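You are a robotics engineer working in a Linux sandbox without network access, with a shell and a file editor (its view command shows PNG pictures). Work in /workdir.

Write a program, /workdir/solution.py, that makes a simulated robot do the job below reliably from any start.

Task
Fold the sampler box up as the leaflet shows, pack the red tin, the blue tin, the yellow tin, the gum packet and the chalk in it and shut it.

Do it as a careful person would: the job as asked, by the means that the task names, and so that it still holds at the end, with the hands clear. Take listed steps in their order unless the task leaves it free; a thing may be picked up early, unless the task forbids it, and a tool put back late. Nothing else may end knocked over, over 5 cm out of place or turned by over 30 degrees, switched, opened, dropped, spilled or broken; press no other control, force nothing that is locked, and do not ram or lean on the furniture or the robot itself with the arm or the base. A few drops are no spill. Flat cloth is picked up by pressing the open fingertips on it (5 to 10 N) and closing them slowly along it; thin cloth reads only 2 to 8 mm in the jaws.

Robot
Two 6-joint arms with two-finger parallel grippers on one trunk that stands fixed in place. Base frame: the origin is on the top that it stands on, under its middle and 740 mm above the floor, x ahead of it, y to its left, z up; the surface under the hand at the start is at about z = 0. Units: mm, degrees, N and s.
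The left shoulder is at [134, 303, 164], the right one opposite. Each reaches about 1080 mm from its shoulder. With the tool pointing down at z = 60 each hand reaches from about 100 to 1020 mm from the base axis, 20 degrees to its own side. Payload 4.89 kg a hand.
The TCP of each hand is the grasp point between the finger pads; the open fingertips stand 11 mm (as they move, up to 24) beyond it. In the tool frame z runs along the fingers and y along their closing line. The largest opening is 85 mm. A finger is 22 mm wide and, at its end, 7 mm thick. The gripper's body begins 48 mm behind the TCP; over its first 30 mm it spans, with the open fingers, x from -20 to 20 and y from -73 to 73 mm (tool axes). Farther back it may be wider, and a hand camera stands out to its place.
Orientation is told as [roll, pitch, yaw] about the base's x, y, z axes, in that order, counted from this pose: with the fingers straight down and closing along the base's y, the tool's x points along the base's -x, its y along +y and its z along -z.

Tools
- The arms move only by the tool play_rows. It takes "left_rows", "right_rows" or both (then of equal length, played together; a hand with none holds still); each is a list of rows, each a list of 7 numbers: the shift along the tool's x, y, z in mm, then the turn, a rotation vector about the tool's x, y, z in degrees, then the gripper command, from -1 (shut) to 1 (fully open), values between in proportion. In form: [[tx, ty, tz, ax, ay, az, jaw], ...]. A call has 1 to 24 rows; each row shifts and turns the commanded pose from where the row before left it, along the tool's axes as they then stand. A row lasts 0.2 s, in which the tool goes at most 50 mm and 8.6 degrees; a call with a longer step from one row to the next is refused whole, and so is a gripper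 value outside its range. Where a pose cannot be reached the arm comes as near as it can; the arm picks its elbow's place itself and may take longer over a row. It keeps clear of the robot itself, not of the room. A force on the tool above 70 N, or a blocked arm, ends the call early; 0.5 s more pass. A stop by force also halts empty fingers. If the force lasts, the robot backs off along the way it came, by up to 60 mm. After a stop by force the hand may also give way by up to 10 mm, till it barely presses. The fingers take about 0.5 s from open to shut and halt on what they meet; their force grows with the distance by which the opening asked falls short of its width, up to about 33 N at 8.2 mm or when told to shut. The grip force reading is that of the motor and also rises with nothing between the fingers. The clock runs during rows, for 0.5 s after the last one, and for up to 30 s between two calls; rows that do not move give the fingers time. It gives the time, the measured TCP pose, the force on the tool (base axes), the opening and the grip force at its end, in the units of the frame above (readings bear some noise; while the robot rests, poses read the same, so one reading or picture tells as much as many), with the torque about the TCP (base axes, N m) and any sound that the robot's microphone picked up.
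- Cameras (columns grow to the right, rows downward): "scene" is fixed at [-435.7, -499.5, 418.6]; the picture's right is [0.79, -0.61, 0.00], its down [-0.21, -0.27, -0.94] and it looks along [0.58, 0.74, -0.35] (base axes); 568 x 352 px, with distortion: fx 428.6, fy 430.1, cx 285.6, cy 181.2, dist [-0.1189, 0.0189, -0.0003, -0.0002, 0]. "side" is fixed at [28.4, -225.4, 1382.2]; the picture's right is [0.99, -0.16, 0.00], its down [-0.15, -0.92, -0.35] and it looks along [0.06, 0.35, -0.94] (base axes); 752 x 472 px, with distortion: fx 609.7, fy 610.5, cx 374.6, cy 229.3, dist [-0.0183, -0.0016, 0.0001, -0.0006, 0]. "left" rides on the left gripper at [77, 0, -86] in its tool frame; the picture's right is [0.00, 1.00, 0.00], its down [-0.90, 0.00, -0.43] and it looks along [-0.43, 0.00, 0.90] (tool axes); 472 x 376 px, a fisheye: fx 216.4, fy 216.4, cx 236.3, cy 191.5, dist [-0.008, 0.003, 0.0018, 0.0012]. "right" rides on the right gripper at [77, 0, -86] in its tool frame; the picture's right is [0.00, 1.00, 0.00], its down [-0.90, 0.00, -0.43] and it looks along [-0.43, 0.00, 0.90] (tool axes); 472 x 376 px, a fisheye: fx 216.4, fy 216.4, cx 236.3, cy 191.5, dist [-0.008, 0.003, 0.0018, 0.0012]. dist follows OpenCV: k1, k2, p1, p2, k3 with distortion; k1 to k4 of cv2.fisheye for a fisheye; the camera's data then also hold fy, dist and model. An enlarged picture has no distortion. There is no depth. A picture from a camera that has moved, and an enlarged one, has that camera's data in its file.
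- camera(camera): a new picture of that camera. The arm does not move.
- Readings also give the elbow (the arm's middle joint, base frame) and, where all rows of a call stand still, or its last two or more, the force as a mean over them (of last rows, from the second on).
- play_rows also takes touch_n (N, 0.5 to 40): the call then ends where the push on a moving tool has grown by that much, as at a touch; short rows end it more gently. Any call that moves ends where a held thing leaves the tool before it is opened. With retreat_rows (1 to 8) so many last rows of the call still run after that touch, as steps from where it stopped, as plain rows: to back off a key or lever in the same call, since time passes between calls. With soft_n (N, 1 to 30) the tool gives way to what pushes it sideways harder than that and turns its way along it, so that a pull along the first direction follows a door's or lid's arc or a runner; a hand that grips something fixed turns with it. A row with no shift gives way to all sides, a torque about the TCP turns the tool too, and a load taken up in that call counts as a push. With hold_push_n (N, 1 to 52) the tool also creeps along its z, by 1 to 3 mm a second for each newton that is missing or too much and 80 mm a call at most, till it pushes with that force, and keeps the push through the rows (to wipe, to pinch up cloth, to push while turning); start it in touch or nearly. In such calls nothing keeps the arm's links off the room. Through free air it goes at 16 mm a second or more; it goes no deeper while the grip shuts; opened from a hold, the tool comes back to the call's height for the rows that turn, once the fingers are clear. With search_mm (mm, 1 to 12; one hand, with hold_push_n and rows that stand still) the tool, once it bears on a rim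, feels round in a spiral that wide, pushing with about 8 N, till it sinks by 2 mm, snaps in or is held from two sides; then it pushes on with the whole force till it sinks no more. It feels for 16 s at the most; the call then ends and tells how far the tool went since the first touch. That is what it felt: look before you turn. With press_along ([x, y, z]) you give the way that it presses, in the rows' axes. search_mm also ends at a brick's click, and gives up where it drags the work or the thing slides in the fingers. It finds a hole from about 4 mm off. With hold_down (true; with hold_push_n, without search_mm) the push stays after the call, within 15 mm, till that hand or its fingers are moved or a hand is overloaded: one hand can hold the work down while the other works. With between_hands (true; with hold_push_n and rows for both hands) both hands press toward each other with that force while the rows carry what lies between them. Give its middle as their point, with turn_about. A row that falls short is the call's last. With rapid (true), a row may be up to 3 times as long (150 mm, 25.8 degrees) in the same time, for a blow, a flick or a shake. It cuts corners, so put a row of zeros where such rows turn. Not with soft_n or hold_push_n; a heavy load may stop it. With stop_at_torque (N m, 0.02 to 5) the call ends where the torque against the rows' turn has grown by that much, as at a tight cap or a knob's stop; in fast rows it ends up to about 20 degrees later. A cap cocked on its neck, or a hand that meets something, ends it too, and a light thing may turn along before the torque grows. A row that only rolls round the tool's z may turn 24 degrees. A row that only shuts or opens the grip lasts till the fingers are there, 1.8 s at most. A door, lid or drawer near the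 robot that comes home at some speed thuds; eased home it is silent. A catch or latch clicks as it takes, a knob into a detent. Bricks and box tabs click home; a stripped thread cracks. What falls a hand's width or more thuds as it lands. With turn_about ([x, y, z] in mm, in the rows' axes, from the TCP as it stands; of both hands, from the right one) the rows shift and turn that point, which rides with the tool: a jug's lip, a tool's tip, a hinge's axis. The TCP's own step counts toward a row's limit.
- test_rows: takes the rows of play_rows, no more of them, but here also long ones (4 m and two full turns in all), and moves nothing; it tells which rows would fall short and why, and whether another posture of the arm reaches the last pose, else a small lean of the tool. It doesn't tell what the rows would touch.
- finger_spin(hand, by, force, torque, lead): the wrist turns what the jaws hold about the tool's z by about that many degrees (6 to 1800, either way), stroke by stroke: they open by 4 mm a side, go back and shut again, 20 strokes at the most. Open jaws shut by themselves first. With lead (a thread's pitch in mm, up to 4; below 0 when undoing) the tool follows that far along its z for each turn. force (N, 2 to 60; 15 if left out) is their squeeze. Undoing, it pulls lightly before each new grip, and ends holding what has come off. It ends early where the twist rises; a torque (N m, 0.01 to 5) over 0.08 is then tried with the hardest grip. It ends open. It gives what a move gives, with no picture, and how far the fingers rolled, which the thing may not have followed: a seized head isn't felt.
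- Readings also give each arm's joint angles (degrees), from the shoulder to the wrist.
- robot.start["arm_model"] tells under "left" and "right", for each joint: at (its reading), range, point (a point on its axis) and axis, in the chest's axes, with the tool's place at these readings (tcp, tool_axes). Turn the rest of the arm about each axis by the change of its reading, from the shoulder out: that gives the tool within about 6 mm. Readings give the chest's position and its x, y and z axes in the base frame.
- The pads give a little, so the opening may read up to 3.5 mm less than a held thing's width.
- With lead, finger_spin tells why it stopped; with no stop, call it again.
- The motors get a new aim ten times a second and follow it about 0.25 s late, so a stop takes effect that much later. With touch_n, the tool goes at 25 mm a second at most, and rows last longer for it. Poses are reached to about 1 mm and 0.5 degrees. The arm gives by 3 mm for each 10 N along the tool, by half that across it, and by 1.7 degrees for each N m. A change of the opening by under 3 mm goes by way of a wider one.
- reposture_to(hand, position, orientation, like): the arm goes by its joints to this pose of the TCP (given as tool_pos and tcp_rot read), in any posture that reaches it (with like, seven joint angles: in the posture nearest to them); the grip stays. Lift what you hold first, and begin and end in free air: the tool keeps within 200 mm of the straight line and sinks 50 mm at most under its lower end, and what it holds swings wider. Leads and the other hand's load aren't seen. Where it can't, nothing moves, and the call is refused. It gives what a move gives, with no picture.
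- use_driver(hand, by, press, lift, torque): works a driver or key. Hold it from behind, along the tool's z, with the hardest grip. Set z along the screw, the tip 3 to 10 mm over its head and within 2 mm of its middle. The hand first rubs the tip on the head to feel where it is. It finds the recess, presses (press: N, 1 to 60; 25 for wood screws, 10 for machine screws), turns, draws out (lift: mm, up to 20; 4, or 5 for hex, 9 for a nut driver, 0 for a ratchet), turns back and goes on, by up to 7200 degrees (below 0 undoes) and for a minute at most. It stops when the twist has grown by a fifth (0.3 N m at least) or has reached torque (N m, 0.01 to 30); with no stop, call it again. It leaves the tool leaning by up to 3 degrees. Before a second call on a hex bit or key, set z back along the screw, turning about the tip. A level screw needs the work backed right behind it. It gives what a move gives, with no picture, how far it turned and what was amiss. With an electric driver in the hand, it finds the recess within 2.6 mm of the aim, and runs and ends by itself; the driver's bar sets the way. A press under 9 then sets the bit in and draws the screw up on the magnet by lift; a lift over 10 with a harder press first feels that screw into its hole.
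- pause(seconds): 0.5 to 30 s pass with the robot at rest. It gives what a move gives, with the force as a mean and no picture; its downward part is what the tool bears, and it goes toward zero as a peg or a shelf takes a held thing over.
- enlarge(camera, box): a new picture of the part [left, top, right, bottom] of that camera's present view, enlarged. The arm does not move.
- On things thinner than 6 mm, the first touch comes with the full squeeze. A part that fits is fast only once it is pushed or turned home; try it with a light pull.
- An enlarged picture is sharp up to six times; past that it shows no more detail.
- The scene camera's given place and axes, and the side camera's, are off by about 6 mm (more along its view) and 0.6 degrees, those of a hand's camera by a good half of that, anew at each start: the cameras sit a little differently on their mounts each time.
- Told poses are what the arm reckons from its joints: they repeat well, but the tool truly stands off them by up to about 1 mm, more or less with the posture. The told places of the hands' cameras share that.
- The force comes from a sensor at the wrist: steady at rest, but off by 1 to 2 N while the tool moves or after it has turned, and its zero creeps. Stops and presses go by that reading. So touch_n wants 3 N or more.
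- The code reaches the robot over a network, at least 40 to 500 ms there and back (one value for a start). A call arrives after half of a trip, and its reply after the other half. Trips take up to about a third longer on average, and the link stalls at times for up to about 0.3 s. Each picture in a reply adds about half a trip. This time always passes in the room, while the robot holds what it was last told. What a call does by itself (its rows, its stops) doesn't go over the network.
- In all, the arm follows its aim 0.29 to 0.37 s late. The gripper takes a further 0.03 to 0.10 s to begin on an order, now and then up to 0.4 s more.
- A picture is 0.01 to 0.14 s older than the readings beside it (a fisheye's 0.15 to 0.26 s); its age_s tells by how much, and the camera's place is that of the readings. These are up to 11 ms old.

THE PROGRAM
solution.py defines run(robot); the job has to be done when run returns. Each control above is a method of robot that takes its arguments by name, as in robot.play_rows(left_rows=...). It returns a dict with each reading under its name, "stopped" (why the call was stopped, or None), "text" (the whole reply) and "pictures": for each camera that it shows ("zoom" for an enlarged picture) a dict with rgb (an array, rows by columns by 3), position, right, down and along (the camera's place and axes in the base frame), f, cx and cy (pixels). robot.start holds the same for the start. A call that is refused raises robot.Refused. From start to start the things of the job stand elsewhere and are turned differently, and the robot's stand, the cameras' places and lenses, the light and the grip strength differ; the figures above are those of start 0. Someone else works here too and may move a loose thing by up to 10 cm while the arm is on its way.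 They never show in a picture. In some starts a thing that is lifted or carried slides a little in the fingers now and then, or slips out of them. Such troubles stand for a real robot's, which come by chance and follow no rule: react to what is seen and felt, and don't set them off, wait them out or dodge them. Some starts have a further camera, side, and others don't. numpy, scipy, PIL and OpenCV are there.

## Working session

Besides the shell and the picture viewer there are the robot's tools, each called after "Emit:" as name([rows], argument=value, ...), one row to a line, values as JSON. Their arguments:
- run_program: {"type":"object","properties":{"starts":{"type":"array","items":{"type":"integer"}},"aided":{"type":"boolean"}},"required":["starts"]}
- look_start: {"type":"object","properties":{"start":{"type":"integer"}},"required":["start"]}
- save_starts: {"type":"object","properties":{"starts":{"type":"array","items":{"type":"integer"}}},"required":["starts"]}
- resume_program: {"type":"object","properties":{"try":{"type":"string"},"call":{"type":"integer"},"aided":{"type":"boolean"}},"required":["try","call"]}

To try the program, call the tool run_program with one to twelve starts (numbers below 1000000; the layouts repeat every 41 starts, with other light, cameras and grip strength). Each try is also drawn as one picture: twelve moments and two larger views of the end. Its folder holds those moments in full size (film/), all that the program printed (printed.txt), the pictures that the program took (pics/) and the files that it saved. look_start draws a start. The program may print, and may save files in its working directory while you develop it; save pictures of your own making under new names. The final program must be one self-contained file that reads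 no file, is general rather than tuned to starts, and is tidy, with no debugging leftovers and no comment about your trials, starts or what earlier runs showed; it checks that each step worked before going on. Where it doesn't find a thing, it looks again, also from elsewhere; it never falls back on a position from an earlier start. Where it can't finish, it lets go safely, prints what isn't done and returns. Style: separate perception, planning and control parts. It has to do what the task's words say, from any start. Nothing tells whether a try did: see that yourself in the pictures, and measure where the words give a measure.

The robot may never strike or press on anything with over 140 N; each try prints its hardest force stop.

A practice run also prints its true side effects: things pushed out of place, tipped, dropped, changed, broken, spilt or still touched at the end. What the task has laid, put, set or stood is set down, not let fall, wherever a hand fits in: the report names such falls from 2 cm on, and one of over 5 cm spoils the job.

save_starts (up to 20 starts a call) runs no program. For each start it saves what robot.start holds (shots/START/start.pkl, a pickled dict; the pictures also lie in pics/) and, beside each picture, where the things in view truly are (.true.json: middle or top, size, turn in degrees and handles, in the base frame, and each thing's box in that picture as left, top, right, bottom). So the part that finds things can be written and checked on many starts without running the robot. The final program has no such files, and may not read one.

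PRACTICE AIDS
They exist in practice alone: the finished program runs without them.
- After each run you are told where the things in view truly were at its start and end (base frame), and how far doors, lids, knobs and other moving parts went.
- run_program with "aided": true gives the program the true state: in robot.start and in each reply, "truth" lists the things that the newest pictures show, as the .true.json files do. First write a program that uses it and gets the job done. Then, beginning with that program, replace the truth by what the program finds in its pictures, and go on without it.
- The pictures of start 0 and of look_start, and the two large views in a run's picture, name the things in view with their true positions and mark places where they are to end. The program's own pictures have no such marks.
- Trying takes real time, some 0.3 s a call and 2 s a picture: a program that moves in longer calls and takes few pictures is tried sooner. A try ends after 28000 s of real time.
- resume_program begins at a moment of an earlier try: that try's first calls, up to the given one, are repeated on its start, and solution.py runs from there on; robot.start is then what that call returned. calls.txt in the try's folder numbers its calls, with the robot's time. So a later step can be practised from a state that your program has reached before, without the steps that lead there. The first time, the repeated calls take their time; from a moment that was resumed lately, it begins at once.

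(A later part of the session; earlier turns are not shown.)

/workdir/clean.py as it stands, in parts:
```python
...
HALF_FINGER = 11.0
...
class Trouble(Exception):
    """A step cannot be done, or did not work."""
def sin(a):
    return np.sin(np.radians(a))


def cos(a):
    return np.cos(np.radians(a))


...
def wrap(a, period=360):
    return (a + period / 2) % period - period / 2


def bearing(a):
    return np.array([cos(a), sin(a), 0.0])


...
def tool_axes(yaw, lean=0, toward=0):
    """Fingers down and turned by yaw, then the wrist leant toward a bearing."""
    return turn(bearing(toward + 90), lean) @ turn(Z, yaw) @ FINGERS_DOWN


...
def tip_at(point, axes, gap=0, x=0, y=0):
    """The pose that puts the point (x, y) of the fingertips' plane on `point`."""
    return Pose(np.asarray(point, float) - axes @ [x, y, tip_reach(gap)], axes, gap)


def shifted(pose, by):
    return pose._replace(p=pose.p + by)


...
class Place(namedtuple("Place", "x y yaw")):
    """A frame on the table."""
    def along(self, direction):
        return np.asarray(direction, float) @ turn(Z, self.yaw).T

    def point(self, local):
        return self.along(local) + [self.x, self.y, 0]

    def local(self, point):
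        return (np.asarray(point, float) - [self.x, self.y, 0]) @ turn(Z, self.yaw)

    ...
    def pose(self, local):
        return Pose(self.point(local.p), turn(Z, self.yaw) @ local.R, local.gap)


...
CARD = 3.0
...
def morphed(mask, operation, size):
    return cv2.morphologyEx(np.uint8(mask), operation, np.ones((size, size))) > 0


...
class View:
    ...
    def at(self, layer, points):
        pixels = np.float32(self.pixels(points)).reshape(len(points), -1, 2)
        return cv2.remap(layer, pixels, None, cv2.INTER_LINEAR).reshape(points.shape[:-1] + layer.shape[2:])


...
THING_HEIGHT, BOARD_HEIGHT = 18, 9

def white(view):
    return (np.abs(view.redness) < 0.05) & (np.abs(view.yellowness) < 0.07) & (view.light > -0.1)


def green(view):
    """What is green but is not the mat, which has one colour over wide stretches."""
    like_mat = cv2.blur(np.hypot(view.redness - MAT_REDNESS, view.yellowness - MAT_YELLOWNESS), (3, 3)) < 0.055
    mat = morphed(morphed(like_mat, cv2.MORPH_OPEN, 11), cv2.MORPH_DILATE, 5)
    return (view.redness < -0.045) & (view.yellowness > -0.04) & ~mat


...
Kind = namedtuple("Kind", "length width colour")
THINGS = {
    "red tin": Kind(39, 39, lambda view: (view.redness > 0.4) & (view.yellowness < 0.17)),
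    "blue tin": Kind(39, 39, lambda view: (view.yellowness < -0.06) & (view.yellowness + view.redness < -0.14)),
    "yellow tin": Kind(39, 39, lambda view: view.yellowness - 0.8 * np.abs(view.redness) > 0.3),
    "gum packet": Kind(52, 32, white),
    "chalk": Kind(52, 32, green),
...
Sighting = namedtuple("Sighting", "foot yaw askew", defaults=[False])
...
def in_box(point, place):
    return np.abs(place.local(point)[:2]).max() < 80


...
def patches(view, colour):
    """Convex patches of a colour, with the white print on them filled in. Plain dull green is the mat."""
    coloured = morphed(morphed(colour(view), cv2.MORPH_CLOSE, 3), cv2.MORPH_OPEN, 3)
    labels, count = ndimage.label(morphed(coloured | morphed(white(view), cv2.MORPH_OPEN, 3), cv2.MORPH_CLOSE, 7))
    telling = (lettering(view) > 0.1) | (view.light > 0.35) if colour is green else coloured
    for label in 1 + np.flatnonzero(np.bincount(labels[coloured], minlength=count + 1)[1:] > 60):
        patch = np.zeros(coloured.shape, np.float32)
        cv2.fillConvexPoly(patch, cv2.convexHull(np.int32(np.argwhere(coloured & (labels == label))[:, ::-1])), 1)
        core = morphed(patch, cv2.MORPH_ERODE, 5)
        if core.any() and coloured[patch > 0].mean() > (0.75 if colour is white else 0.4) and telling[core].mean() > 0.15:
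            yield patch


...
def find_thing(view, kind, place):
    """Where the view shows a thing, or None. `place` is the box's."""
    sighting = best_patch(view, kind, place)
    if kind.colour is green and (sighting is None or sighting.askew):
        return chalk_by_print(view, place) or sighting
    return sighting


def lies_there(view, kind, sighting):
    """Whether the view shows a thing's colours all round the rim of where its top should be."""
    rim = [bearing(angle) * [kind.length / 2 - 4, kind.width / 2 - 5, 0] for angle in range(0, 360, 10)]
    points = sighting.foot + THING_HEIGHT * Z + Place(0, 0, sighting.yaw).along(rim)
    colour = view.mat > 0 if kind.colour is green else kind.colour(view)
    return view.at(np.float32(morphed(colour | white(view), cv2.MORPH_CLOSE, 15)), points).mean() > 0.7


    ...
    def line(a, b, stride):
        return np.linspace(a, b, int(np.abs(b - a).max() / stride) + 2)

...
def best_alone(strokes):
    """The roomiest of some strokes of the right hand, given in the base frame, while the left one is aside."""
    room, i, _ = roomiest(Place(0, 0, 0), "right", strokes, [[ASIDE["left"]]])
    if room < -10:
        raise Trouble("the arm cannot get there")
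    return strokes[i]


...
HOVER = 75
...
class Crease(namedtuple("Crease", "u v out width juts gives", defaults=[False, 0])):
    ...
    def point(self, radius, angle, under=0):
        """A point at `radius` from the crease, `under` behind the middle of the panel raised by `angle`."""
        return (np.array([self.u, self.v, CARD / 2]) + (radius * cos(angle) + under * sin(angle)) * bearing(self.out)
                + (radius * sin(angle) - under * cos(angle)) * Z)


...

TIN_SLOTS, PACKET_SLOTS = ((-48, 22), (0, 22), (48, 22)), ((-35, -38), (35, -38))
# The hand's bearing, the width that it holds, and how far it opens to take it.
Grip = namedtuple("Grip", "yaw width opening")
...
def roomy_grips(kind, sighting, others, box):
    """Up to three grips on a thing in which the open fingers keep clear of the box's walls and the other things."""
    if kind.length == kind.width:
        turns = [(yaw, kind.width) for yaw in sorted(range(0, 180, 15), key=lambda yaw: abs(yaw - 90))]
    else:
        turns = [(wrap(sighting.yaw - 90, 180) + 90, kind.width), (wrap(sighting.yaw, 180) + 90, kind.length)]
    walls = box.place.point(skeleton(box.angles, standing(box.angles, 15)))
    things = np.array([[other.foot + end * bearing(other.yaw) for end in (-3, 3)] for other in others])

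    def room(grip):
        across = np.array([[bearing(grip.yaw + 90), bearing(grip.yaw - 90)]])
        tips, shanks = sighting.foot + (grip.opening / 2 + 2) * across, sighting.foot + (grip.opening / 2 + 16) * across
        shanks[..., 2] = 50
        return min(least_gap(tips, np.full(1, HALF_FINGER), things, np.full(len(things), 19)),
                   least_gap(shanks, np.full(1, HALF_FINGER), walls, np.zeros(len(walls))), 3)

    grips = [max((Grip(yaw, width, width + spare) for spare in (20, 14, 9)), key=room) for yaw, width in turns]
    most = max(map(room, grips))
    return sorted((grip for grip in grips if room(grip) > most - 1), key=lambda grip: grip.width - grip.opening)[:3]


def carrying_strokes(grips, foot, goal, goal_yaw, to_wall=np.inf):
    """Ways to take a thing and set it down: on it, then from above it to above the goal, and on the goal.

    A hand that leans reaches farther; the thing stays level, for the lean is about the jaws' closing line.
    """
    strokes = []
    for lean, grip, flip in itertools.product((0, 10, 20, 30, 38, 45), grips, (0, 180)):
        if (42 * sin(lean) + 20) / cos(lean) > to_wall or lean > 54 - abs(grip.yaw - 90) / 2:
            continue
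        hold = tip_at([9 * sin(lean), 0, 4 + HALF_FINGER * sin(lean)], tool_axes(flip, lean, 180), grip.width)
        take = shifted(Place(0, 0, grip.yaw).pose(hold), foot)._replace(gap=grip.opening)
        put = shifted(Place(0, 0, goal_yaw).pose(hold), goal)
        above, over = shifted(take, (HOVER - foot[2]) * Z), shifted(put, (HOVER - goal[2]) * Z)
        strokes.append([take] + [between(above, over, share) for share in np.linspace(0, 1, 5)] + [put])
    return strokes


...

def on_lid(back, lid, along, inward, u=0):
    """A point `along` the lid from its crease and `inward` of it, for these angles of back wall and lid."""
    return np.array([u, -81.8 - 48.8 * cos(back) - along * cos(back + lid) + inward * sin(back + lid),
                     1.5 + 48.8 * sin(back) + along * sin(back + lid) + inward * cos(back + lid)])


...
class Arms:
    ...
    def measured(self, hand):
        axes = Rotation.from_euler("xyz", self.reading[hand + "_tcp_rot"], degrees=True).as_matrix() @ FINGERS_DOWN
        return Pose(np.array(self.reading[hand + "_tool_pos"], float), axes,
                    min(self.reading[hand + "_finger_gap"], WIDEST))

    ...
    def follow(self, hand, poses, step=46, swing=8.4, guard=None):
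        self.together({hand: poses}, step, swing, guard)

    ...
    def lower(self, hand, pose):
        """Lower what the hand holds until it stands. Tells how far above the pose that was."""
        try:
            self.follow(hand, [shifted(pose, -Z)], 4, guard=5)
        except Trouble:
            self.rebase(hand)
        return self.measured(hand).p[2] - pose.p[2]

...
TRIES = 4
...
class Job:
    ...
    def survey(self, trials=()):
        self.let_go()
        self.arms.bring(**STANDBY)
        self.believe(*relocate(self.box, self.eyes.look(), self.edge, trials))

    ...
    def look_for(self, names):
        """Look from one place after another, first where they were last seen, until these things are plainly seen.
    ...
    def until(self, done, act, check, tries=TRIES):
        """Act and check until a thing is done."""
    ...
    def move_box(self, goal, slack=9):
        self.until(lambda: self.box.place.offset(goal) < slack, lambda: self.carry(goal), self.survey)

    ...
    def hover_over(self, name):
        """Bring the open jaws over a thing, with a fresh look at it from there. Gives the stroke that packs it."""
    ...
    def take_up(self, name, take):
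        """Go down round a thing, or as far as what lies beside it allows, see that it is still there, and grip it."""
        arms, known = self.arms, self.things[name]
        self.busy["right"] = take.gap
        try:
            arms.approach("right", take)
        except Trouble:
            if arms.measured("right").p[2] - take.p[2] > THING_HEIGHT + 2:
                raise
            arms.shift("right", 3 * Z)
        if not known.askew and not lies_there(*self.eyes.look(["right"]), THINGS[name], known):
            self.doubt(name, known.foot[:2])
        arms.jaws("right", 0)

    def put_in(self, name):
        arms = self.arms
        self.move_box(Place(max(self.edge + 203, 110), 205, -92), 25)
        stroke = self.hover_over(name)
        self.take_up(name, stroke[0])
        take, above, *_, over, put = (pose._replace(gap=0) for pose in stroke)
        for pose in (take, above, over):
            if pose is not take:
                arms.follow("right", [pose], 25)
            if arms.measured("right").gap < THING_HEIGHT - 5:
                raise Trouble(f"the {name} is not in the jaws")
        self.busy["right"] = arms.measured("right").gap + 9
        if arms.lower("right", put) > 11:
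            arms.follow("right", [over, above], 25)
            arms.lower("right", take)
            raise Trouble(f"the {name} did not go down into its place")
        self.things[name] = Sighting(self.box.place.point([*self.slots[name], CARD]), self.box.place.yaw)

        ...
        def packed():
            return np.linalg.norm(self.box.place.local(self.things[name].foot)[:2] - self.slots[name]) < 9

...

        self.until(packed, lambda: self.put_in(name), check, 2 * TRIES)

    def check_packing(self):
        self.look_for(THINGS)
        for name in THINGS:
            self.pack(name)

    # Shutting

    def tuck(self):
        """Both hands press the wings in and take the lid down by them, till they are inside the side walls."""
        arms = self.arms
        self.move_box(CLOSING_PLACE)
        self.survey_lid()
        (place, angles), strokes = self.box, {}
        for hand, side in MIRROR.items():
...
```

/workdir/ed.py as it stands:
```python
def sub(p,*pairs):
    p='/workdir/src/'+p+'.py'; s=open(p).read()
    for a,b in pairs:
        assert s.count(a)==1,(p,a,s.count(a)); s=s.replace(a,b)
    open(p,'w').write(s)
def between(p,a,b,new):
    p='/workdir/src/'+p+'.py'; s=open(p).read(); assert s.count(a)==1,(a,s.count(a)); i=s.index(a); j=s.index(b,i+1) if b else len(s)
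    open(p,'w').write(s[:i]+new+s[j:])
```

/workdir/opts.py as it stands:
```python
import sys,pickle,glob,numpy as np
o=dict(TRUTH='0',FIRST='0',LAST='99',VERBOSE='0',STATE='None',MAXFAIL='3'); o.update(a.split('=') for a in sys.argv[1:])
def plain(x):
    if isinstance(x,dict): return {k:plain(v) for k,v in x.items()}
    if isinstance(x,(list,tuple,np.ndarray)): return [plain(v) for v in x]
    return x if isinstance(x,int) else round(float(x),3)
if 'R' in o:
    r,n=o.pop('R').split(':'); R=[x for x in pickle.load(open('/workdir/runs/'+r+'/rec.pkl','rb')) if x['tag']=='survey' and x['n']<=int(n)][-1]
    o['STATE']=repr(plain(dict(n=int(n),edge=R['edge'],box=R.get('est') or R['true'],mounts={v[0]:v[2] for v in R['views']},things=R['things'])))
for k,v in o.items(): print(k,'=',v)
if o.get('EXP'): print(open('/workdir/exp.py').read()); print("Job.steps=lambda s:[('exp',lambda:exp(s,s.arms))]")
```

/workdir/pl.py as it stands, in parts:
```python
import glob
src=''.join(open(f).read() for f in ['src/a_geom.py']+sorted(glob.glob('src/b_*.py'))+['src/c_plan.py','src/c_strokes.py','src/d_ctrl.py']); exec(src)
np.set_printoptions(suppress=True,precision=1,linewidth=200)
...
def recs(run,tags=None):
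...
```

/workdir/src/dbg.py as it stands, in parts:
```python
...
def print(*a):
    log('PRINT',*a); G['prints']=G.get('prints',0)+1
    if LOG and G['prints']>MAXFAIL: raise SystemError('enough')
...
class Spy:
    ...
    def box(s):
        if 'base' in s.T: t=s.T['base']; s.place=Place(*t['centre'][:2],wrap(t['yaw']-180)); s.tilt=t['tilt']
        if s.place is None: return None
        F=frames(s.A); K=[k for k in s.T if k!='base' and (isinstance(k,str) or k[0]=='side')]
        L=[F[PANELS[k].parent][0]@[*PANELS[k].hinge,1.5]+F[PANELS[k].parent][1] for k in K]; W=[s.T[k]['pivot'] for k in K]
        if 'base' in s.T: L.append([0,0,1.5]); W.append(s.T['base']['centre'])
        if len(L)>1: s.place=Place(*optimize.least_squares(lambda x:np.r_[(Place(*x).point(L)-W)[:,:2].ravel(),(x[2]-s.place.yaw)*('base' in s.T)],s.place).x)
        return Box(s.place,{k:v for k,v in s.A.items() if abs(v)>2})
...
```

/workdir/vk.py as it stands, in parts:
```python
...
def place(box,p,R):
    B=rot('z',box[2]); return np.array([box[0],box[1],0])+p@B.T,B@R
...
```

View /workdir/m.png

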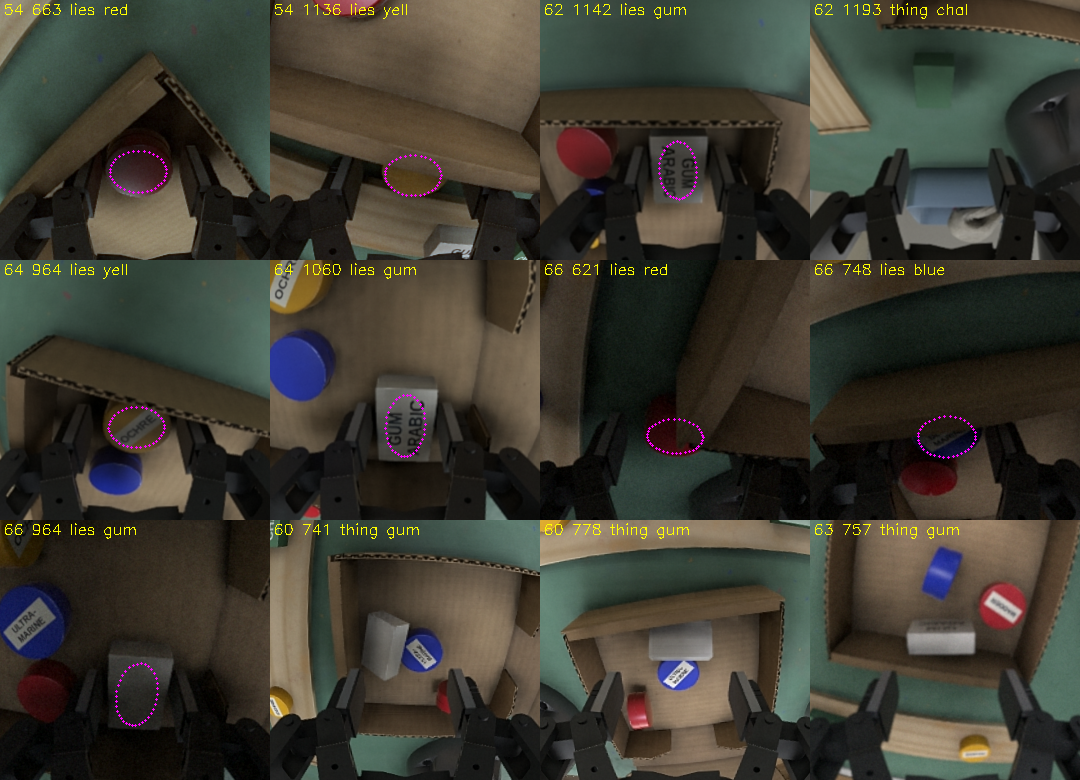

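```bash
cd /workdir && export OMP_NUM_THREADS=1
python3 - <<'E'
exec(open('ed.py').read())
between('c_strokes','TIN_SLOTS, PACKET_SLOTS =','# The hand\'s bearing','''# The tins go in first and to the back, so that nothing is carried over what is packed.
TIN_SLOTS, PACKET_SLOTS = ((-48, -33), (0, -33), (48, -33)), ((-35, 25), (35, 25))
# Things cross the middle of the front wall, where one that slips can be picked up again.
GATE = np.array([(0, 122, CARD), (0, 45, CARD)])
''')
sub('c_strokes',('"""Up to three grips on a thing','"""The grips on a thing'),('key=lambda grip: grip.width - grip.opening)[:3]','key=lambda grip: grip.width - grip.opening)'))
between('c_strokes','def carrying_strokes(','def on_lid(','''def carrying_strokes(grips, foot, route, yaw, to_wall=np.inf):
    """Ways to take a thing, lift it, carry it over the points of a route and set it down on the last one.

    A hand that leans reaches farther; the thing stays level, for the lean is about the jaws' closing line.
    """
    strokes = []
    for grip, lean, flip in itertools.product(grips, (0, 10, 20, 30, 38, 45), (0, 180)):
        if (42 * sin(lean) + 20) / cos(lean) > to_wall or lean > 54 - abs(grip.yaw - 90) / 2:
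            continue
        hold = tip_at([9 * sin(lean), 0, 4 + HALF_FINGER * sin(lean)], tool_axes(flip, lean, 180), grip.width)
        take, turned = shifted(Place(0, 0, grip.yaw).pose(hold), foot)._replace(gap=grip.opening), Place(0, 0, yaw).pose(hold)
        above = shifted(take, (HOVER - foot[2]) * Z)
        overs = [shifted(turned, [*point[:2], HOVER]) for point in route]
        strokes.append([take, above, between(above, overs[0], 0.5), *overs, shifted(turned, route[-1])])
    return strokes


def packing_stroke(kind, grips, foot, slot, place, home):
    """The best way to take a thing to its slot.

    One that is too far off for that goes by way of the first packet's slot, one that can only be taken by its ends
    by way of its `home` on the board.
    """
    plain = [grip for grip in grips if grip.width == kind.width]
    if not plain:
        return best_alone(carrying_strokes(grips, foot, [home.foot], grips[0].yaw + wrap(home.yaw + 90 - grips[0].yaw, 180)))

    def into(u, v):
        route = place.point([*([] if in_box(foot, place) else GATE), (u, v, CARD)])
        return best_alone(carrying_strokes(plain, foot, route, place.yaw + 180, 76 - u))

    try:
        return into(*slot)
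    except Trouble:
        return into(*PACKET_SLOTS[0])


''')
sub('e_job',('if not known.askew and not lies_there(','if known.foot[2] == BOARD_HEIGHT and not lies_there('))
between('e_job','    def put_in(','    # Shutting','''    def carry_thing(self, name, poses):
        self.arms.follow("right", poses, 25)
        if self.arms.measured("right").gap < THING_HEIGHT - 5:
            raise Trouble(f"the {name} is not in the jaws")

    def put_in(self, name):
        arms = self.arms
        self.move_box(Place(max(self.edge + 203, 110), 205, -92), 25)
        stroke = self.hover_over(name)
        self.take_up(name, stroke[0])
        take, above, *way, put = (pose._replace(gap=0) for pose in stroke)
        self.carry_thing(name, [above])
        self.carry_thing(name, way)
        self.busy["right"] = arms.measured("right").gap + 9
        if arms.lower("right", put) > 11:
            self.carry_thing(name, way[::-1] + [above])
            arms.lower("right", take)
            raise Trouble(f"the {name} did not go down into its place")
        self.things[name] = Sighting(self.box.place.point([*self.slots[name], CARD]), self.box.place.yaw)

    def pack(self, name):
        """A thing that has slipped into the box and cannot be brought to its slot may stay where it is."""
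        def in_slot():
            return np.linalg.norm(self.box.place.local(self.things[name].foot)[:2] - self.slots[name]) < 9

        def check():
            self.survey()
            self.look_for([name])

        try:
            self.until(in_slot, lambda: self.put_in(name), check, 2 * TRIES)
        except Trouble:
            check()
            if not in_box(self.things[name].foot, self.box.place):
                raise
            self.slots[name] = self.box.place.local(self.things[name].foot)[:2]

    def check_packing(self):
        self.look_for(THINGS)
        for name in THINGS:
            self.pack(name)

''')
sub('b_3things',('''def green(view):''','''def red(view):
    return (view.redness > 0.4) & (view.yellowness < 0.17)


def blue(view):
    return (view.yellowness < -0.06) & (view.yellowness + view.redness < -0.14)


def yellow(view):
    return view.yellowness - 0.8 * np.abs(view.redness) > 0.3


def pale(view):
    """What is white, even in a shadow, and is not the label on a tin."""
    tins = morphed(morphed(red(view) | yellow(view) | (view.yellowness < -0.25), cv2.MORPH_OPEN, 3), cv2.MORPH_DILATE, 3)
    return white(view, -0.45) & ~morphed(tins, cv2.MORPH_CLOSE, 11)


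def green(view):'''),
('def white(view):','def white(view, darkest=-0.1):'),('(view.light > -0.1)','(view.light > darkest)'),
('lambda view: (view.redness > 0.4) & (view.yellowness < 0.17))','red)'),
('lambda view: (view.yellowness < -0.06) & (view.yellowness + view.redness < -0.14))','blue)'),
('lambda view: view.yellowness - 0.8 * np.abs(view.redness) > 0.3)','yellow)'),
('Kind(52, 32, white)','Kind(52, 32, pale)'),('0.75 if colour is white','0.75 if colour is pale'))
E
cat > t.py <<'E'
exec(open('/workdir/pl.py').read())
import collections
C=collections.Counter(); L=collections.defaultdict(list)
def cls(s,t):
    if not s: return 'none'
    return ('a' if len(s)>2 and s[2] else '')+('false' if not t else 'ok' if np.hypot(*(s[0]-t[0])[:2])<4 else 'near' if np.hypot(*(s[0]-t[0])[:2])<12 else 'bad')
for run in [(54,s) for s in (54,60,62,63,64,66)]+[(53,s) for s in (41,43,46,50,51,55,56,57,58,59)]:
  for r in recs(run,['thing','lies']):
    if r['tag']=='lies':
        if r['s'][0][2]==9:
            v,=r['V'](); k=THINGS[r['name']]; s=Sighting(*r['s'])
            P=s.foot+18*Z+Place(0,0,s.yaw).along([bearing(a)*[k.length/2-4,k.width/2-5,0] for a in range(0,360,10)])
            c=v.mat>0 if k.colour is green else k.colour(v)
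            L[r['name']].append(round(float(v.at(np.float32(morphed(c|white(v),cv2.MORPH_CLOSE,15)),P).mean()),2))
    elif r['name']=='gum packet':
        v,=r['V'](); C[cls(r['found'],r['item']),cls(find_thing(v,THINGS[r['name']],Place(*r['place'])),r['item'])]+=1
print(dict(C)); print(dict(L))
E
python3 t.py
```

```text
{('none', 'none'): 24, ('abad', 'abad'): 6, ('ok', 'ok'): 77, ('bad', 'bad'): 1, ('near', 'near'): 23, ('aok', 'aok'): 2, ('abad', 'none'): 2, ('aok', 'ok'): 1, ('none', 'ok'): 14, ('bad', 'near'): 2, ('none', 'near'): 15, ('anear', 'near'): 4, ('abad', 'near'): 2, ('abad', 'bad'): 2, ('none', 'bad'): 1, ('anear', 'anear'): 8, ('aok', 'anear'): 1, ('anear', 'aok'): 1}
{'red tin': [1.0, 1.0, 1.0, 1.0, 1.0, 1.0], 'blue tin': [1.0, 1.0, 1.0, 1.0, 1.0, 0.69, 0.7, 1.0, 0.75], 'yellow tin': [1.0, 1.0, 0.12, 1.0, 0.33, 1.0, 1.0], 'gum packet': [1.0, 1.0, 1.0, 1.0, 1.0, 1.0, 1.0, 1.0, 1.0], 'chalk': [1.0, 1.0, 1.0, 1.0, 1.0, 1.0]}
```

```bash
cd /workdir && ls && wc -l src/* && cat mk.sh && cat dry.sh
```

```text
L.sh
blank.png
body.py
clean.py
d1.txt
d2.txt
dry.py
dry.sh
ed.py
ev.py
ev2.py
ev3.py
ev4.py
exp.py
hk.py
kin.py
lib.py
m.png
m2.png
mk.sh
mont.py
opts.py
parts.py
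pics
pl.py
runs
s1.py
s2.py
shots
solution.py
src
start0
summ.py
summ2.py
t.py
th.py
v040.py
v050.py
v052.py
v053.py
vis.py
vk.py
  113 src/a_geom.py
   71 src/b_1model.py
  267 src/b_2see.py
  144 src/b_3things.py
  271 src/c_plan.py
  269 src/c_strokes.py
  163 src/d_ctrl.py
  138 src/dbg.py
  469 src/e_job.py
   27 src/main.py
 1932 total
#!/bin/sh
# mk.sh [TRUTH=1] [FIRST=n] [LAST=n] [VERBOSE=1] [R=run:call]
cd /workdir/src; cat a_geom.py b_*.py c_plan.py c_strokes.py d_ctrl.py e_job.py > ../clean.py
python3 ../opts.py "$@" > main.py; cat ../clean.py dbg.py main.py > ../solution.py
#!/bin/bash
# dry.sh N... : mock-run solution.py on these layouts, aggregated output
cd /workdir; export OMP_NUM_THREADS=1 OPENBLAS_NUM_THREADS=1; rm -f /tmp/dry_*.txt
echo "$@" | tr ' ' '\n' | xargs -P2 -I{} sh -c 'python3 dry.py {} > /tmp/dry_{}.txt 2>&1'
python3 - <<'P'
import glob,re,collections
D=collections.defaultdict(set)
for f in glob.glob('/tmp/dry_*.txt'):
    for l in open(f):
        if l.startswith('==') or 'raise_lid' in l: continue
        D[re.sub(r'^\d+ +','',l.strip()).replace("'",'')[:110]].add(int(f[9:-4]))
for k,v in sorted(D.items())[:40]: print(k,sorted(v) if len(v)<8 else f'x{len(v)}')
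P
```

```bash
cd /workdir && cat src/e_job.py
```

```text
# ----------------------------------------------------------------------------
# The job
# ----------------------------------------------------------------------------

TRIES = 4
# Card springs back: for each kind of crease, how far it is bent, where it then rests, and the rests that will do.
Fold = namedtuple("Fold", "bent rest least most")
FOLDS = {"side": Fold(148, 82, 72, 100), "ear": Fold(152, 86, 70, 115), "wing": Fold(105, 52, 44, 100),
         "flap": Fold(171, 97, 93, 115)}
ROLLED = {"front": 89.5, "top": 91, "inner": 88.5, ("side", 1): 89, ("side", -1): 89, ("ear", 1, 1): 90, ("ear", -1, 1): 90}
RAISED = {"back": 46, "lid": 17}
TUCKED = {"back": 90, "lid": 58, ("wing", 1): 88, ("wing", -1): 88, ("ear", 1, -1): 90, ("ear", -1, -1): 90}
SHUT = {"lid": 89, "flap": 93}
LATCHING_PLACE, CLOSING_PLACE = Place(95, 165, -108), Place(105, 205, -8)


def every(ranges):
    """All combinations of these ranges of crease angles."""
    return [dict(zip(ranges, angles)) for angles in itertools.product(*ranges.values())]


class Job:
    """The steps of the leaflet. Each is looked at once it is done, and tried again if it has not worked."""

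    def __init__(self, robot):
        self.arms = Arms(robot)
        self.eyes = Eyes(self.arms)
        self.box = self.edge = None
        self.things, self.homes, self.slots = {}, {}, {}
        self.doubted, self.busy = {}, {}

    # Looking

    def believe(self, place=None, angles=()):
        self.box = Box(place or self.box.place, {**self.box.angles, **dict(angles)})
        tall = standing(self.box.angles, 60)
        self.arms.hurdles = self.box.place.point(skeleton(self.box.angles, tall)) if tall else None

    def survey(self, trials=()):
        self.let_go()
        self.arms.bring(**STANDBY)
        self.believe(*relocate(self.box, self.eyes.look(), self.edge, trials))

    def doubt(self, name, place):
        """A quick look has missed a thing. That counts, unless a search has since found it in the very same place."""
        if name not in self.doubted or np.linalg.norm(np.subtract(self.doubted[name], place)) > 4:
            self.doubted[name] = place
            raise Trouble(f"the {name} has been moved")

    def glance(self):
        """Just before the hands go down the box must still be in its place."""
        if has_moved(self.box, self.eyes.look()):
            self.doubt("box", self.box.place)

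    def find_blank(self):
        """Find the blank, and use its known outline to measure how the cameras sit on the hands."""
        self.arms.together({hand: [risen(self.arms.aim[hand])] for hand in HANDS})
        between_hands = Box(Place(*(STANDBY["left"].p + STANDBY["right"].p)[:2] / 2, 0), {})
        for _ in range(TRIES):
            self.arms.bring(**STANDBY)
            views = self.eyes.look()
            self.edge = table_edge(views)
            box = search_place(between_hands, views, self.edge, 200, 60)
            for hand in HANDS:
                for pose in viewpoints(hand, box.place.point([0, 0, 0])):
                    self.arms.bring(**{**ASIDE, hand: pose})
                    views += self.eyes.look([hand])
            box = fit_outline(search_place(box, views, self.edge, 150, 12), views, reaches=(18, 10))[0]
            self.box, marks = fit_outline(box, views, reaches=(12, 6, 3, 2), calibrate=True)
            if marks > 500 and not any(has_moved(self.box, [view]) for view in (views[1], views[-1])):
                self.eyes.mounts = {view.hand: view.mount for view in views}
                return
        raise Trouble("the blank is not to be seen")

    def look_for(self, names):
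        """Look from one place after another, first where they were last seen, until these things are plainly seen.

        For a thing that looks askew from everywhere the nearest view counts.
        """
        glimpses = {name: [] for name in names}
        for pose in lookouts([self.things[name].foot for name in names if name in self.things], self.box.place):
            self.arms.bring(right=pose)
            view, = self.eyes.look(["right"])
            for name in list(glimpses):
                sighting = find_thing(view, THINGS[name], self.box.place)
                if sighting and sighting.askew:
                    glimpses[name].append((np.linalg.norm(sighting.foot - view.camera()[0]), sighting))
                elif sighting:
                    self.things[name] = sighting
                    del glimpses[name]
            if not glimpses:
                return
        for name, seen in glimpses.items():
            if not seen:
                raise Trouble(f"the {name} is not to be seen")
            self.things[name] = min(seen, key=lambda glimpse: glimpse[0])[1]

    def find_things(self):
        self.look_for(THINGS)
        self.homes, self.slots = dict(self.things), slots_for(self.things)

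    def feet(self):
        """Where the things stand that are not packed."""
        return [sighting.foot for sighting in self.things.values() if sighting.foot[2] != CARD]

    # What the steps share

    def until(self, done, act, check, tries=TRIES):
        """Act and check until a thing is done."""
        for _ in range(tries):
            if done():
                return
            try:
                act()
            except Trouble as trouble:
                print("Trying again:", trouble)
            check()
        if not done():
            raise Trouble("it has not worked in several tries")

    def let_go(self, *hands):
        """Take the hands off the box and up, the last one to touch it first. `busy` tells how far their jaws must open."""
        for hand in hands or list(self.busy)[::-1]:
            gap, up = self.busy.pop(hand), Z
            if gap:
                self.arms.jaws(hand, gap)
                up = self.arms.aim[hand].R[:, 2] / self.arms.aim[hand].R[2, 2]
            self.arms.shift(hand, 12 * up, 4)
            self.arms.shift(hand, max(HOVER + 25 - self.arms.aim[hand].p[2], 15) * up, 20)

    def set_to_work(self, hand, strokes, holds, newtons):
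        """Hold the box down with the other hand and bring this one to the start of a stroke, which is given."""
        arms, place, holder = self.arms, self.box.place, OTHER[hand]
        holds = clear_of_walls(self.box, holder, holds)
        _, i, j = roomiest(place, hand, strokes, holds)
        stroke, (above, touch) = ([place.pose(pose) for pose in poses] for poses in (strokes[i], holds[j]))
        arms.bring(**{holder: above, hand: stroke[0]})
        self.glance()
        self.busy = {holder: 0, hand: 0}
        arms.approach(holder, shifted(touch, 6 * Z))
        if not arms.press(holder, -Z, newtons, 35):
            raise Trouble("the holding hand met nothing")
        return stroke

    # Moving the box

    def move_box(self, goal, slack=9):
        self.until(lambda: self.box.place.offset(goal) < slack, lambda: self.carry(goal), self.survey)

    def carry(self, goal):
        """Slide the box by a wall that stands."""
        arms = self.arms
        route = [self.box.place] + box_route(self.box, goal, self.feet())
        ways = [[shifted(route[0].pose(grip), 55 * Z)] + [place.pose(grip) for place in route]
                for grip in (front_grips() if self.box.angles.get("front", 0) > 80 else side_grips())]
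        way = best_alone(ways)
        arms.bring(left=ASIDE["left"], right=way[0])
        self.glance()
        self.busy["right"] = way[0].gap
        arms.approach("right", way[1])
        arms.jaws("right", 0)
        if not 1 < arms.measured("right").gap < 13:
            raise Trouble("the wall is not in the jaws")
        arms.follow("right", [pose._replace(gap=0) for pose in way[2:]], 12, 4)
        self.believe(goal)

    def drag(self, goal):
        """Slide the flat blank under two fingertips."""
        arms, place = self.arms, self.box.place
        by = 1.35 * np.array([goal.x - place.x, goal.y - place.y, 0])
        ways = [[shifted(touch, HOVER * Z), shifted(touch, 6 * Z), shifted(touch, by)]
                for touch in map(place.pose, dragging_touches())]
        above, near, _ = best_alone(ways)
        arms.bring(left=ASIDE["left"], right=above)
        self.glance()
        self.busy["right"] = 0
        arms.approach("right", near)
        arms.press("right", -Z, 14, 20)
        arms.shift("right", by, 8)
        self.believe(goal)

    # Folding

    def fold(self, name, act):
        fold = FOLDS[name if name in FOLDS else name[0]]

        def bend():
            act(fold.bent)
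            self.believe(angles={name: fold.rest})

        self.until(lambda: fold.least <= self.box.angles.get(name, 0) <= fold.most, bend,
                   lambda: self.survey(every({name: range(-88 * (name[0] == "ear"), 121, 4)})))

    def lift_panel(self, hand, crease, stroke, flat):
        """Go a lifting stroke. A flat panel's edge is first felt for, and the stroke shifted to it."""
        arms, out = self.arms, self.box.place.along(bearing(crease.out))
        arms.approach(hand, shifted(stroke[1], 7 * Z))
        arms.follow(hand, [stroke[1]], 4)
        if flat:
            if not crease.juts:
                arms.press(hand, -Z, 2, 2)
            arms.shift(hand, -5 * out, 4)
            if not arms.press(hand, -out, 15, 13):
                raise Trouble("the panel's edge was not felt")
            stroke = [shifted(pose, arms.aim[hand].p - stroke[2].p) for pose in stroke]
        arms.follow(hand, stroke[2:], 5, guard=35)
        return stroke

    def fold_over(self, hand, name, crease, bent, tilts, points):
        """Bend a panel over a crease that lies on the table, and keep it there till it takes a set."""
        start = max(self.box.angles.get(name, 0), 0)
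        strokes = lifting_strokes(crease, start * (start > 6), bent, tilts)
        stroke = self.lift_panel(hand, crease, self.set_to_work(hand, strokes, holds_at(points), 42), start <= 6)
        self.arms.wait(5)
        self.arms.follow(hand, stroke[:len(stroke) // 2:-2], 12)
        self.arms.shift(hand, 8 * self.box.place.along(bearing(crease.out)))

    def fold_side(self, side, bent):
        if side > 0:
            def goal():
                return place_for_first_side(self.box.place, self.edge, self.feet())
            self.until(lambda: self.box.place.offset(goal()) < 12, lambda: self.drag(goal()), self.survey)
        else:
            self.move_box(Place(max(10, self.edge + 70), 180, -8))
        points = [(-side * u, v) for u in (15, 30) for v in (-30, -12)]
        self.fold_over("right" if side > 0 else "left", ("side", side), SIDES[side], bent, (0, 15 * side), points)

    def turn_front_out(self):
        self.move_box(place_for_front(self.edge, self.feet()))

    def fold_ear(self, side, end, bent):
        self.turn_front_out()
        hand = "right" if end > 0 else "left"
        strokes = ear_strokes(side, end, self.box.angles.get(("ear", side, end), 0), bent)
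        stroke = self.set_to_work(hand, strokes, holds_at([(-15 * side, -15 * end)], (0, 15, 30)), 20)
        self.arms.approach(hand, stroke[1])
        self.arms.follow(hand, stroke[2:], 10)
        self.arms.wait(5)
        self.arms.follow(hand, stroke[:9:-1], 14)

    def fold_sides_and_ears(self):
        for side in (1, -1):
            self.fold(("side", side), lambda bent: self.fold_side(side, bent))
        for side, end in ((1, 1), (-1, 1), (-1, -1), (1, -1)):
            self.fold(("ear", side, end), lambda bent: self.fold_ear(side, end, bent))

    def roll_front(self):
        """Raise the front wall, roll the inner wall over the ears and pinch the two flat."""
        arms, (place, angles) = self.arms, self.box
        front, roll = angles.get("front", 0), angles.get("top", 0) + angles.get("inner", 0)
        straddle = straddling_stroke()
        if front > 80:
            straddle = straddle[2:]
            self.set_to_work("right", [[shifted(straddle[0], 40 * Z)] + straddle], front_holds(), 42)
        else:
            stroke = self.set_to_work("right", [front_stroke(front * (front > 3), roll)], front_holds(), 42)
            self.lift_panel("right", FRONT, stroke, front <= 3)
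        self.busy["right"] = 40
        arms.follow("right", map(place.pose, straddle), 3, 6, guard=35)
        for _ in range(TRIES):
            if arms.measured("right").gap > 11:
                arms.follow("right", map(place.pose, easing_stroke()), 2)
        if not 6 < arms.measured("right").gap <= 11:
            raise Trouble("the front wall is not pinched flat")

    def latch_front(self):
        """While one hand keeps the rolled wall flat, the other presses on it till its tabs click into the floor."""
        arms = self.arms
        self.turn_front_out()
        self.roll_front()
        self.let_go("left")
        arms.bring(steady=True, left=STANDBY["left"])
        self.believe(angles=ROLLED)
        arms.follow("right", [place.pose(PINCH) for place in box_route(self.box, LATCHING_PLACE, self.feet())], 12, 4)
        self.believe(LATCHING_PLACE)
        presses = latching_presses()
        above, touch = map(LATCHING_PLACE.pose, presses[roomiest(LATCHING_PLACE, "right", [[PINCH]], presses)[2]])
        arms.bring(steady=True, left=above)
        self.busy["left"] = 0
        arms.approach("left", shifted(touch, 8 * Z))
        arms.press("left", -Z, 25, 30)
        arms.jaws("right", 7)
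        for newtons in (38, 52):
            if "click" not in arms.sounds:
                arms.press("left", -Z, newtons, 15)
        if "click" not in arms.sounds:
            raise Trouble("the tabs have not clicked")
        arms.jaws("right", 24)
        arms.press("left", -Z, 45, 15)
        arms.wait(3)
        self.let_go()
        arms.bring(right=ASIDE["right"])

    def lock_front(self):
        trials = ([ROLLED] + every({"front": range(0, 57, 4), "top": [0], "inner": [0]})
                  + every({"front": (48, 52), "top": range(20, 57, 9), "inner": range(8, 73, 13)}))
        self.arms.sounds = ""
        self.until(lambda: "click" in self.arms.sounds and self.box.angles.get("front", 0) > 80, self.latch_front,
                   lambda: self.survey(trials))

    def turn_lid_out(self):
        self.move_box(Place(self.edge + 203, 205, -92), 7)

    def fold_wing(self, side, bent):
        self.turn_lid_out()
        points = [(side * u, v) for v in (-188, -175) for u in (10, -20)]
        self.fold_over("left", ("wing", side), WINGS[side], bent, (0, -20, 20, -35, 35), points)

    def fold_flap(self, bent):
        self.turn_lid_out()
        self.fold_over("left", "flap", FLAP, bent, (0,), [(0, -173)])

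    def raise_lid(self):
        self.turn_lid_out()
        stroke = self.set_to_work("left", raising_strokes(), raising_holds(), 20)
        self.arms.follow("left", stroke[1:3], 25)
        self.arms.follow("left", stroke[3:], 10)
        self.arms.wait(15)
        self.arms.follow("left", stroke[:10:-1], 20)
        self.arms.shift("left", self.box.place.along([0, -40, 40]))
        self.believe(angles=RAISED)

    def survey_lid(self):
        self.survey(every({"back": range(34, 59, 4), "lid": range(5, 30, 4)}) + every({"back": range(0, 33, 4), "lid": [0]}))

    def crease_lid(self):
        for side in (1, -1):
            self.fold(("wing", side), lambda bent: self.fold_wing(side, bent))
        self.fold("flap", self.fold_flap)
        self.until(lambda: self.box.angles.get("back", 0) > 33, self.raise_lid, self.survey_lid)

    # Packing

    def hover_over(self, name):
        """Bring the open jaws over a thing, with a fresh look at it from there. Gives the stroke that packs it."""
        kind, others = THINGS[name], [sighting for other, sighting in self.things.items() if other != name]
        for _ in range(TRIES):
            known = self.things[name]
            stroke = packing_stroke(kind, roomy_grips(kind, known, others, self.box), known.foot,
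                                    self.slots[name], self.box.place, self.homes[name])
            self.arms.bring(left=ASIDE["left"], right=stroke[1])
            sighting = find_thing(*self.eyes.look(["right"]), kind, self.box.place)
            if sighting is None or (sighting.askew and not known.askew):
                self.doubt(name, known.foot[:2])
                break
            self.things[name] = sighting
            if np.linalg.norm(sighting.foot - known.foot) < 2.5:
                break
        return stroke

    def take_up(self, name, take):
        """Go down round a thing, or as far as what lies beside it allows, see that it is still there, and grip it."""
        arms, known = self.arms, self.things[name]
        self.busy["right"] = take.gap
        try:
            arms.approach("right", take)
        except Trouble:
            if arms.measured("right").p[2] - take.p[2] > THING_HEIGHT + 2:
                raise
            arms.shift("right", 3 * Z)
        if known.foot[2] == BOARD_HEIGHT and not lies_there(*self.eyes.look(["right"]), THINGS[name], known):
            self.doubt(name, known.foot[:2])
        arms.jaws("right", 0)

    def carry_thing(self, name, poses):
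        self.arms.follow("right", poses, 25)
        if self.arms.measured("right").gap < THING_HEIGHT - 5:
            raise Trouble(f"the {name} is not in the jaws")

    def put_in(self, name):
        arms = self.arms
        self.move_box(Place(max(self.edge + 203, 110), 205, -92), 25)
        stroke = self.hover_over(name)
        self.take_up(name, stroke[0])
        take, above, *way, put = (pose._replace(gap=0) for pose in stroke)
        self.carry_thing(name, [above])
        self.carry_thing(name, way)
        self.busy["right"] = arms.measured("right").gap + 9
        if arms.lower("right", put) > 11:
            self.carry_thing(name, way[::-1] + [above])
            arms.lower("right", take)
            raise Trouble(f"the {name} did not go down into its place")
        self.things[name] = Sighting(self.box.place.point([*self.slots[name], CARD]), self.box.place.yaw)

    def pack(self, name):
        """A thing that has slipped into the box and cannot be brought to its slot may stay where it is."""
        def in_slot():
            return np.linalg.norm(self.box.place.local(self.things[name].foot)[:2] - self.slots[name]) < 9

        def check():
            self.survey()
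            self.look_for([name])

        try:
            self.until(in_slot, lambda: self.put_in(name), check, 2 * TRIES)
        except Trouble:
            check()
            if not in_box(self.things[name].foot, self.box.place):
                raise
            self.slots[name] = self.box.place.local(self.things[name].foot)[:2]

    def check_packing(self):
        self.look_for(THINGS)
        for name in THINGS:
            self.pack(name)

    # Shutting

    def tuck(self):
        """Both hands press the wings in and take the lid down by them, till they are inside the side walls."""
        arms = self.arms
        self.move_box(CLOSING_PLACE)
        self.survey_lid()
        (place, angles), strokes = self.box, {}
        for hand, side in MIRROR.items():
            ways = tucking_strokes(side, angles["back"], angles["lid"], angles["wing", side])
            strokes[hand] = [place.pose(pose) for pose in ways[roomiest(place, hand, ways)[1]]]
        arms.bring(**{hand: shifted(stroke[0], 70 * Z) for hand, stroke in strokes.items()})
        self.glance()
        self.busy = dict.fromkeys(HANDS, 0)
        for hand, stroke in strokes.items():
            arms.approach(hand, stroke[0])
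        try:
            arms.together({hand: stroke[1:] for hand, stroke in strokes.items()}, 5, guard=20)
            self.believe(angles=TUCKED)
        finally:
            arms.together({hand: [shifted(arms.aim[hand], place.along([25 * side, 0, 5]))]
                           for hand, side in MIRROR.items()}, 8)

    def press_lid(self):
        arms, place = self.arms, self.box.place
        stroke = best_alone([[place.pose(pose) for pose in way] for way in shutting_strokes(self.box.angles["lid"])])
        arms.bring(right=stroke[0])
        self.glance()
        self.busy["right"] = 0
        arms.approach("right", stroke[1])
        arms.follow("right", stroke[2:], 5, guard=14)
        arms.wait(5)
        self.believe(angles=SHUT)

    def shut(self):
        tucked = [{**TUCKED, "lid": lid} for lid in range(40, 93, 2)]
        sprung = every({"back": range(40, 61, 4), "lid": range(12, 41, 4), ("wing", 1): [54], ("wing", -1): [54]})
        self.until(lambda: self.box.angles["back"] > 80, self.tuck, lambda: self.survey(tucked + sprung))
        self.until(lambda: self.box.angles["lid"] > 86, self.press_lid, lambda: self.survey(tucked))

    def steps(self):
        return ([("find the blank", self.find_blank), ("find the things", self.find_things),
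                 ("fold up the sides and their ears", self.fold_sides_and_ears), ("lock the front wall", self.lock_front),
                 ("crease the lid", self.crease_lid)]
                + [("pack the " + name, lambda name=name: self.pack(name)) for name in THINGS]
                + [("check the packing", self.check_packing), ("shut the lid", self.shut)])


def run(robot):
    job = Job(robot)
    steps = job.steps()
    try:
        while steps:
            steps[0][1]()
            steps.pop(0)
        print("The box is folded, packed and shut.")
    except Trouble as trouble:
        print(f"Gave up: {trouble}. Not done:", "; ".join(what for what, _ in steps))
        try:
            job.let_go()
            job.arms.bring(**STANDBY)
        except Trouble as trouble:
            print("The hands could not be taken clear:", trouble)
```

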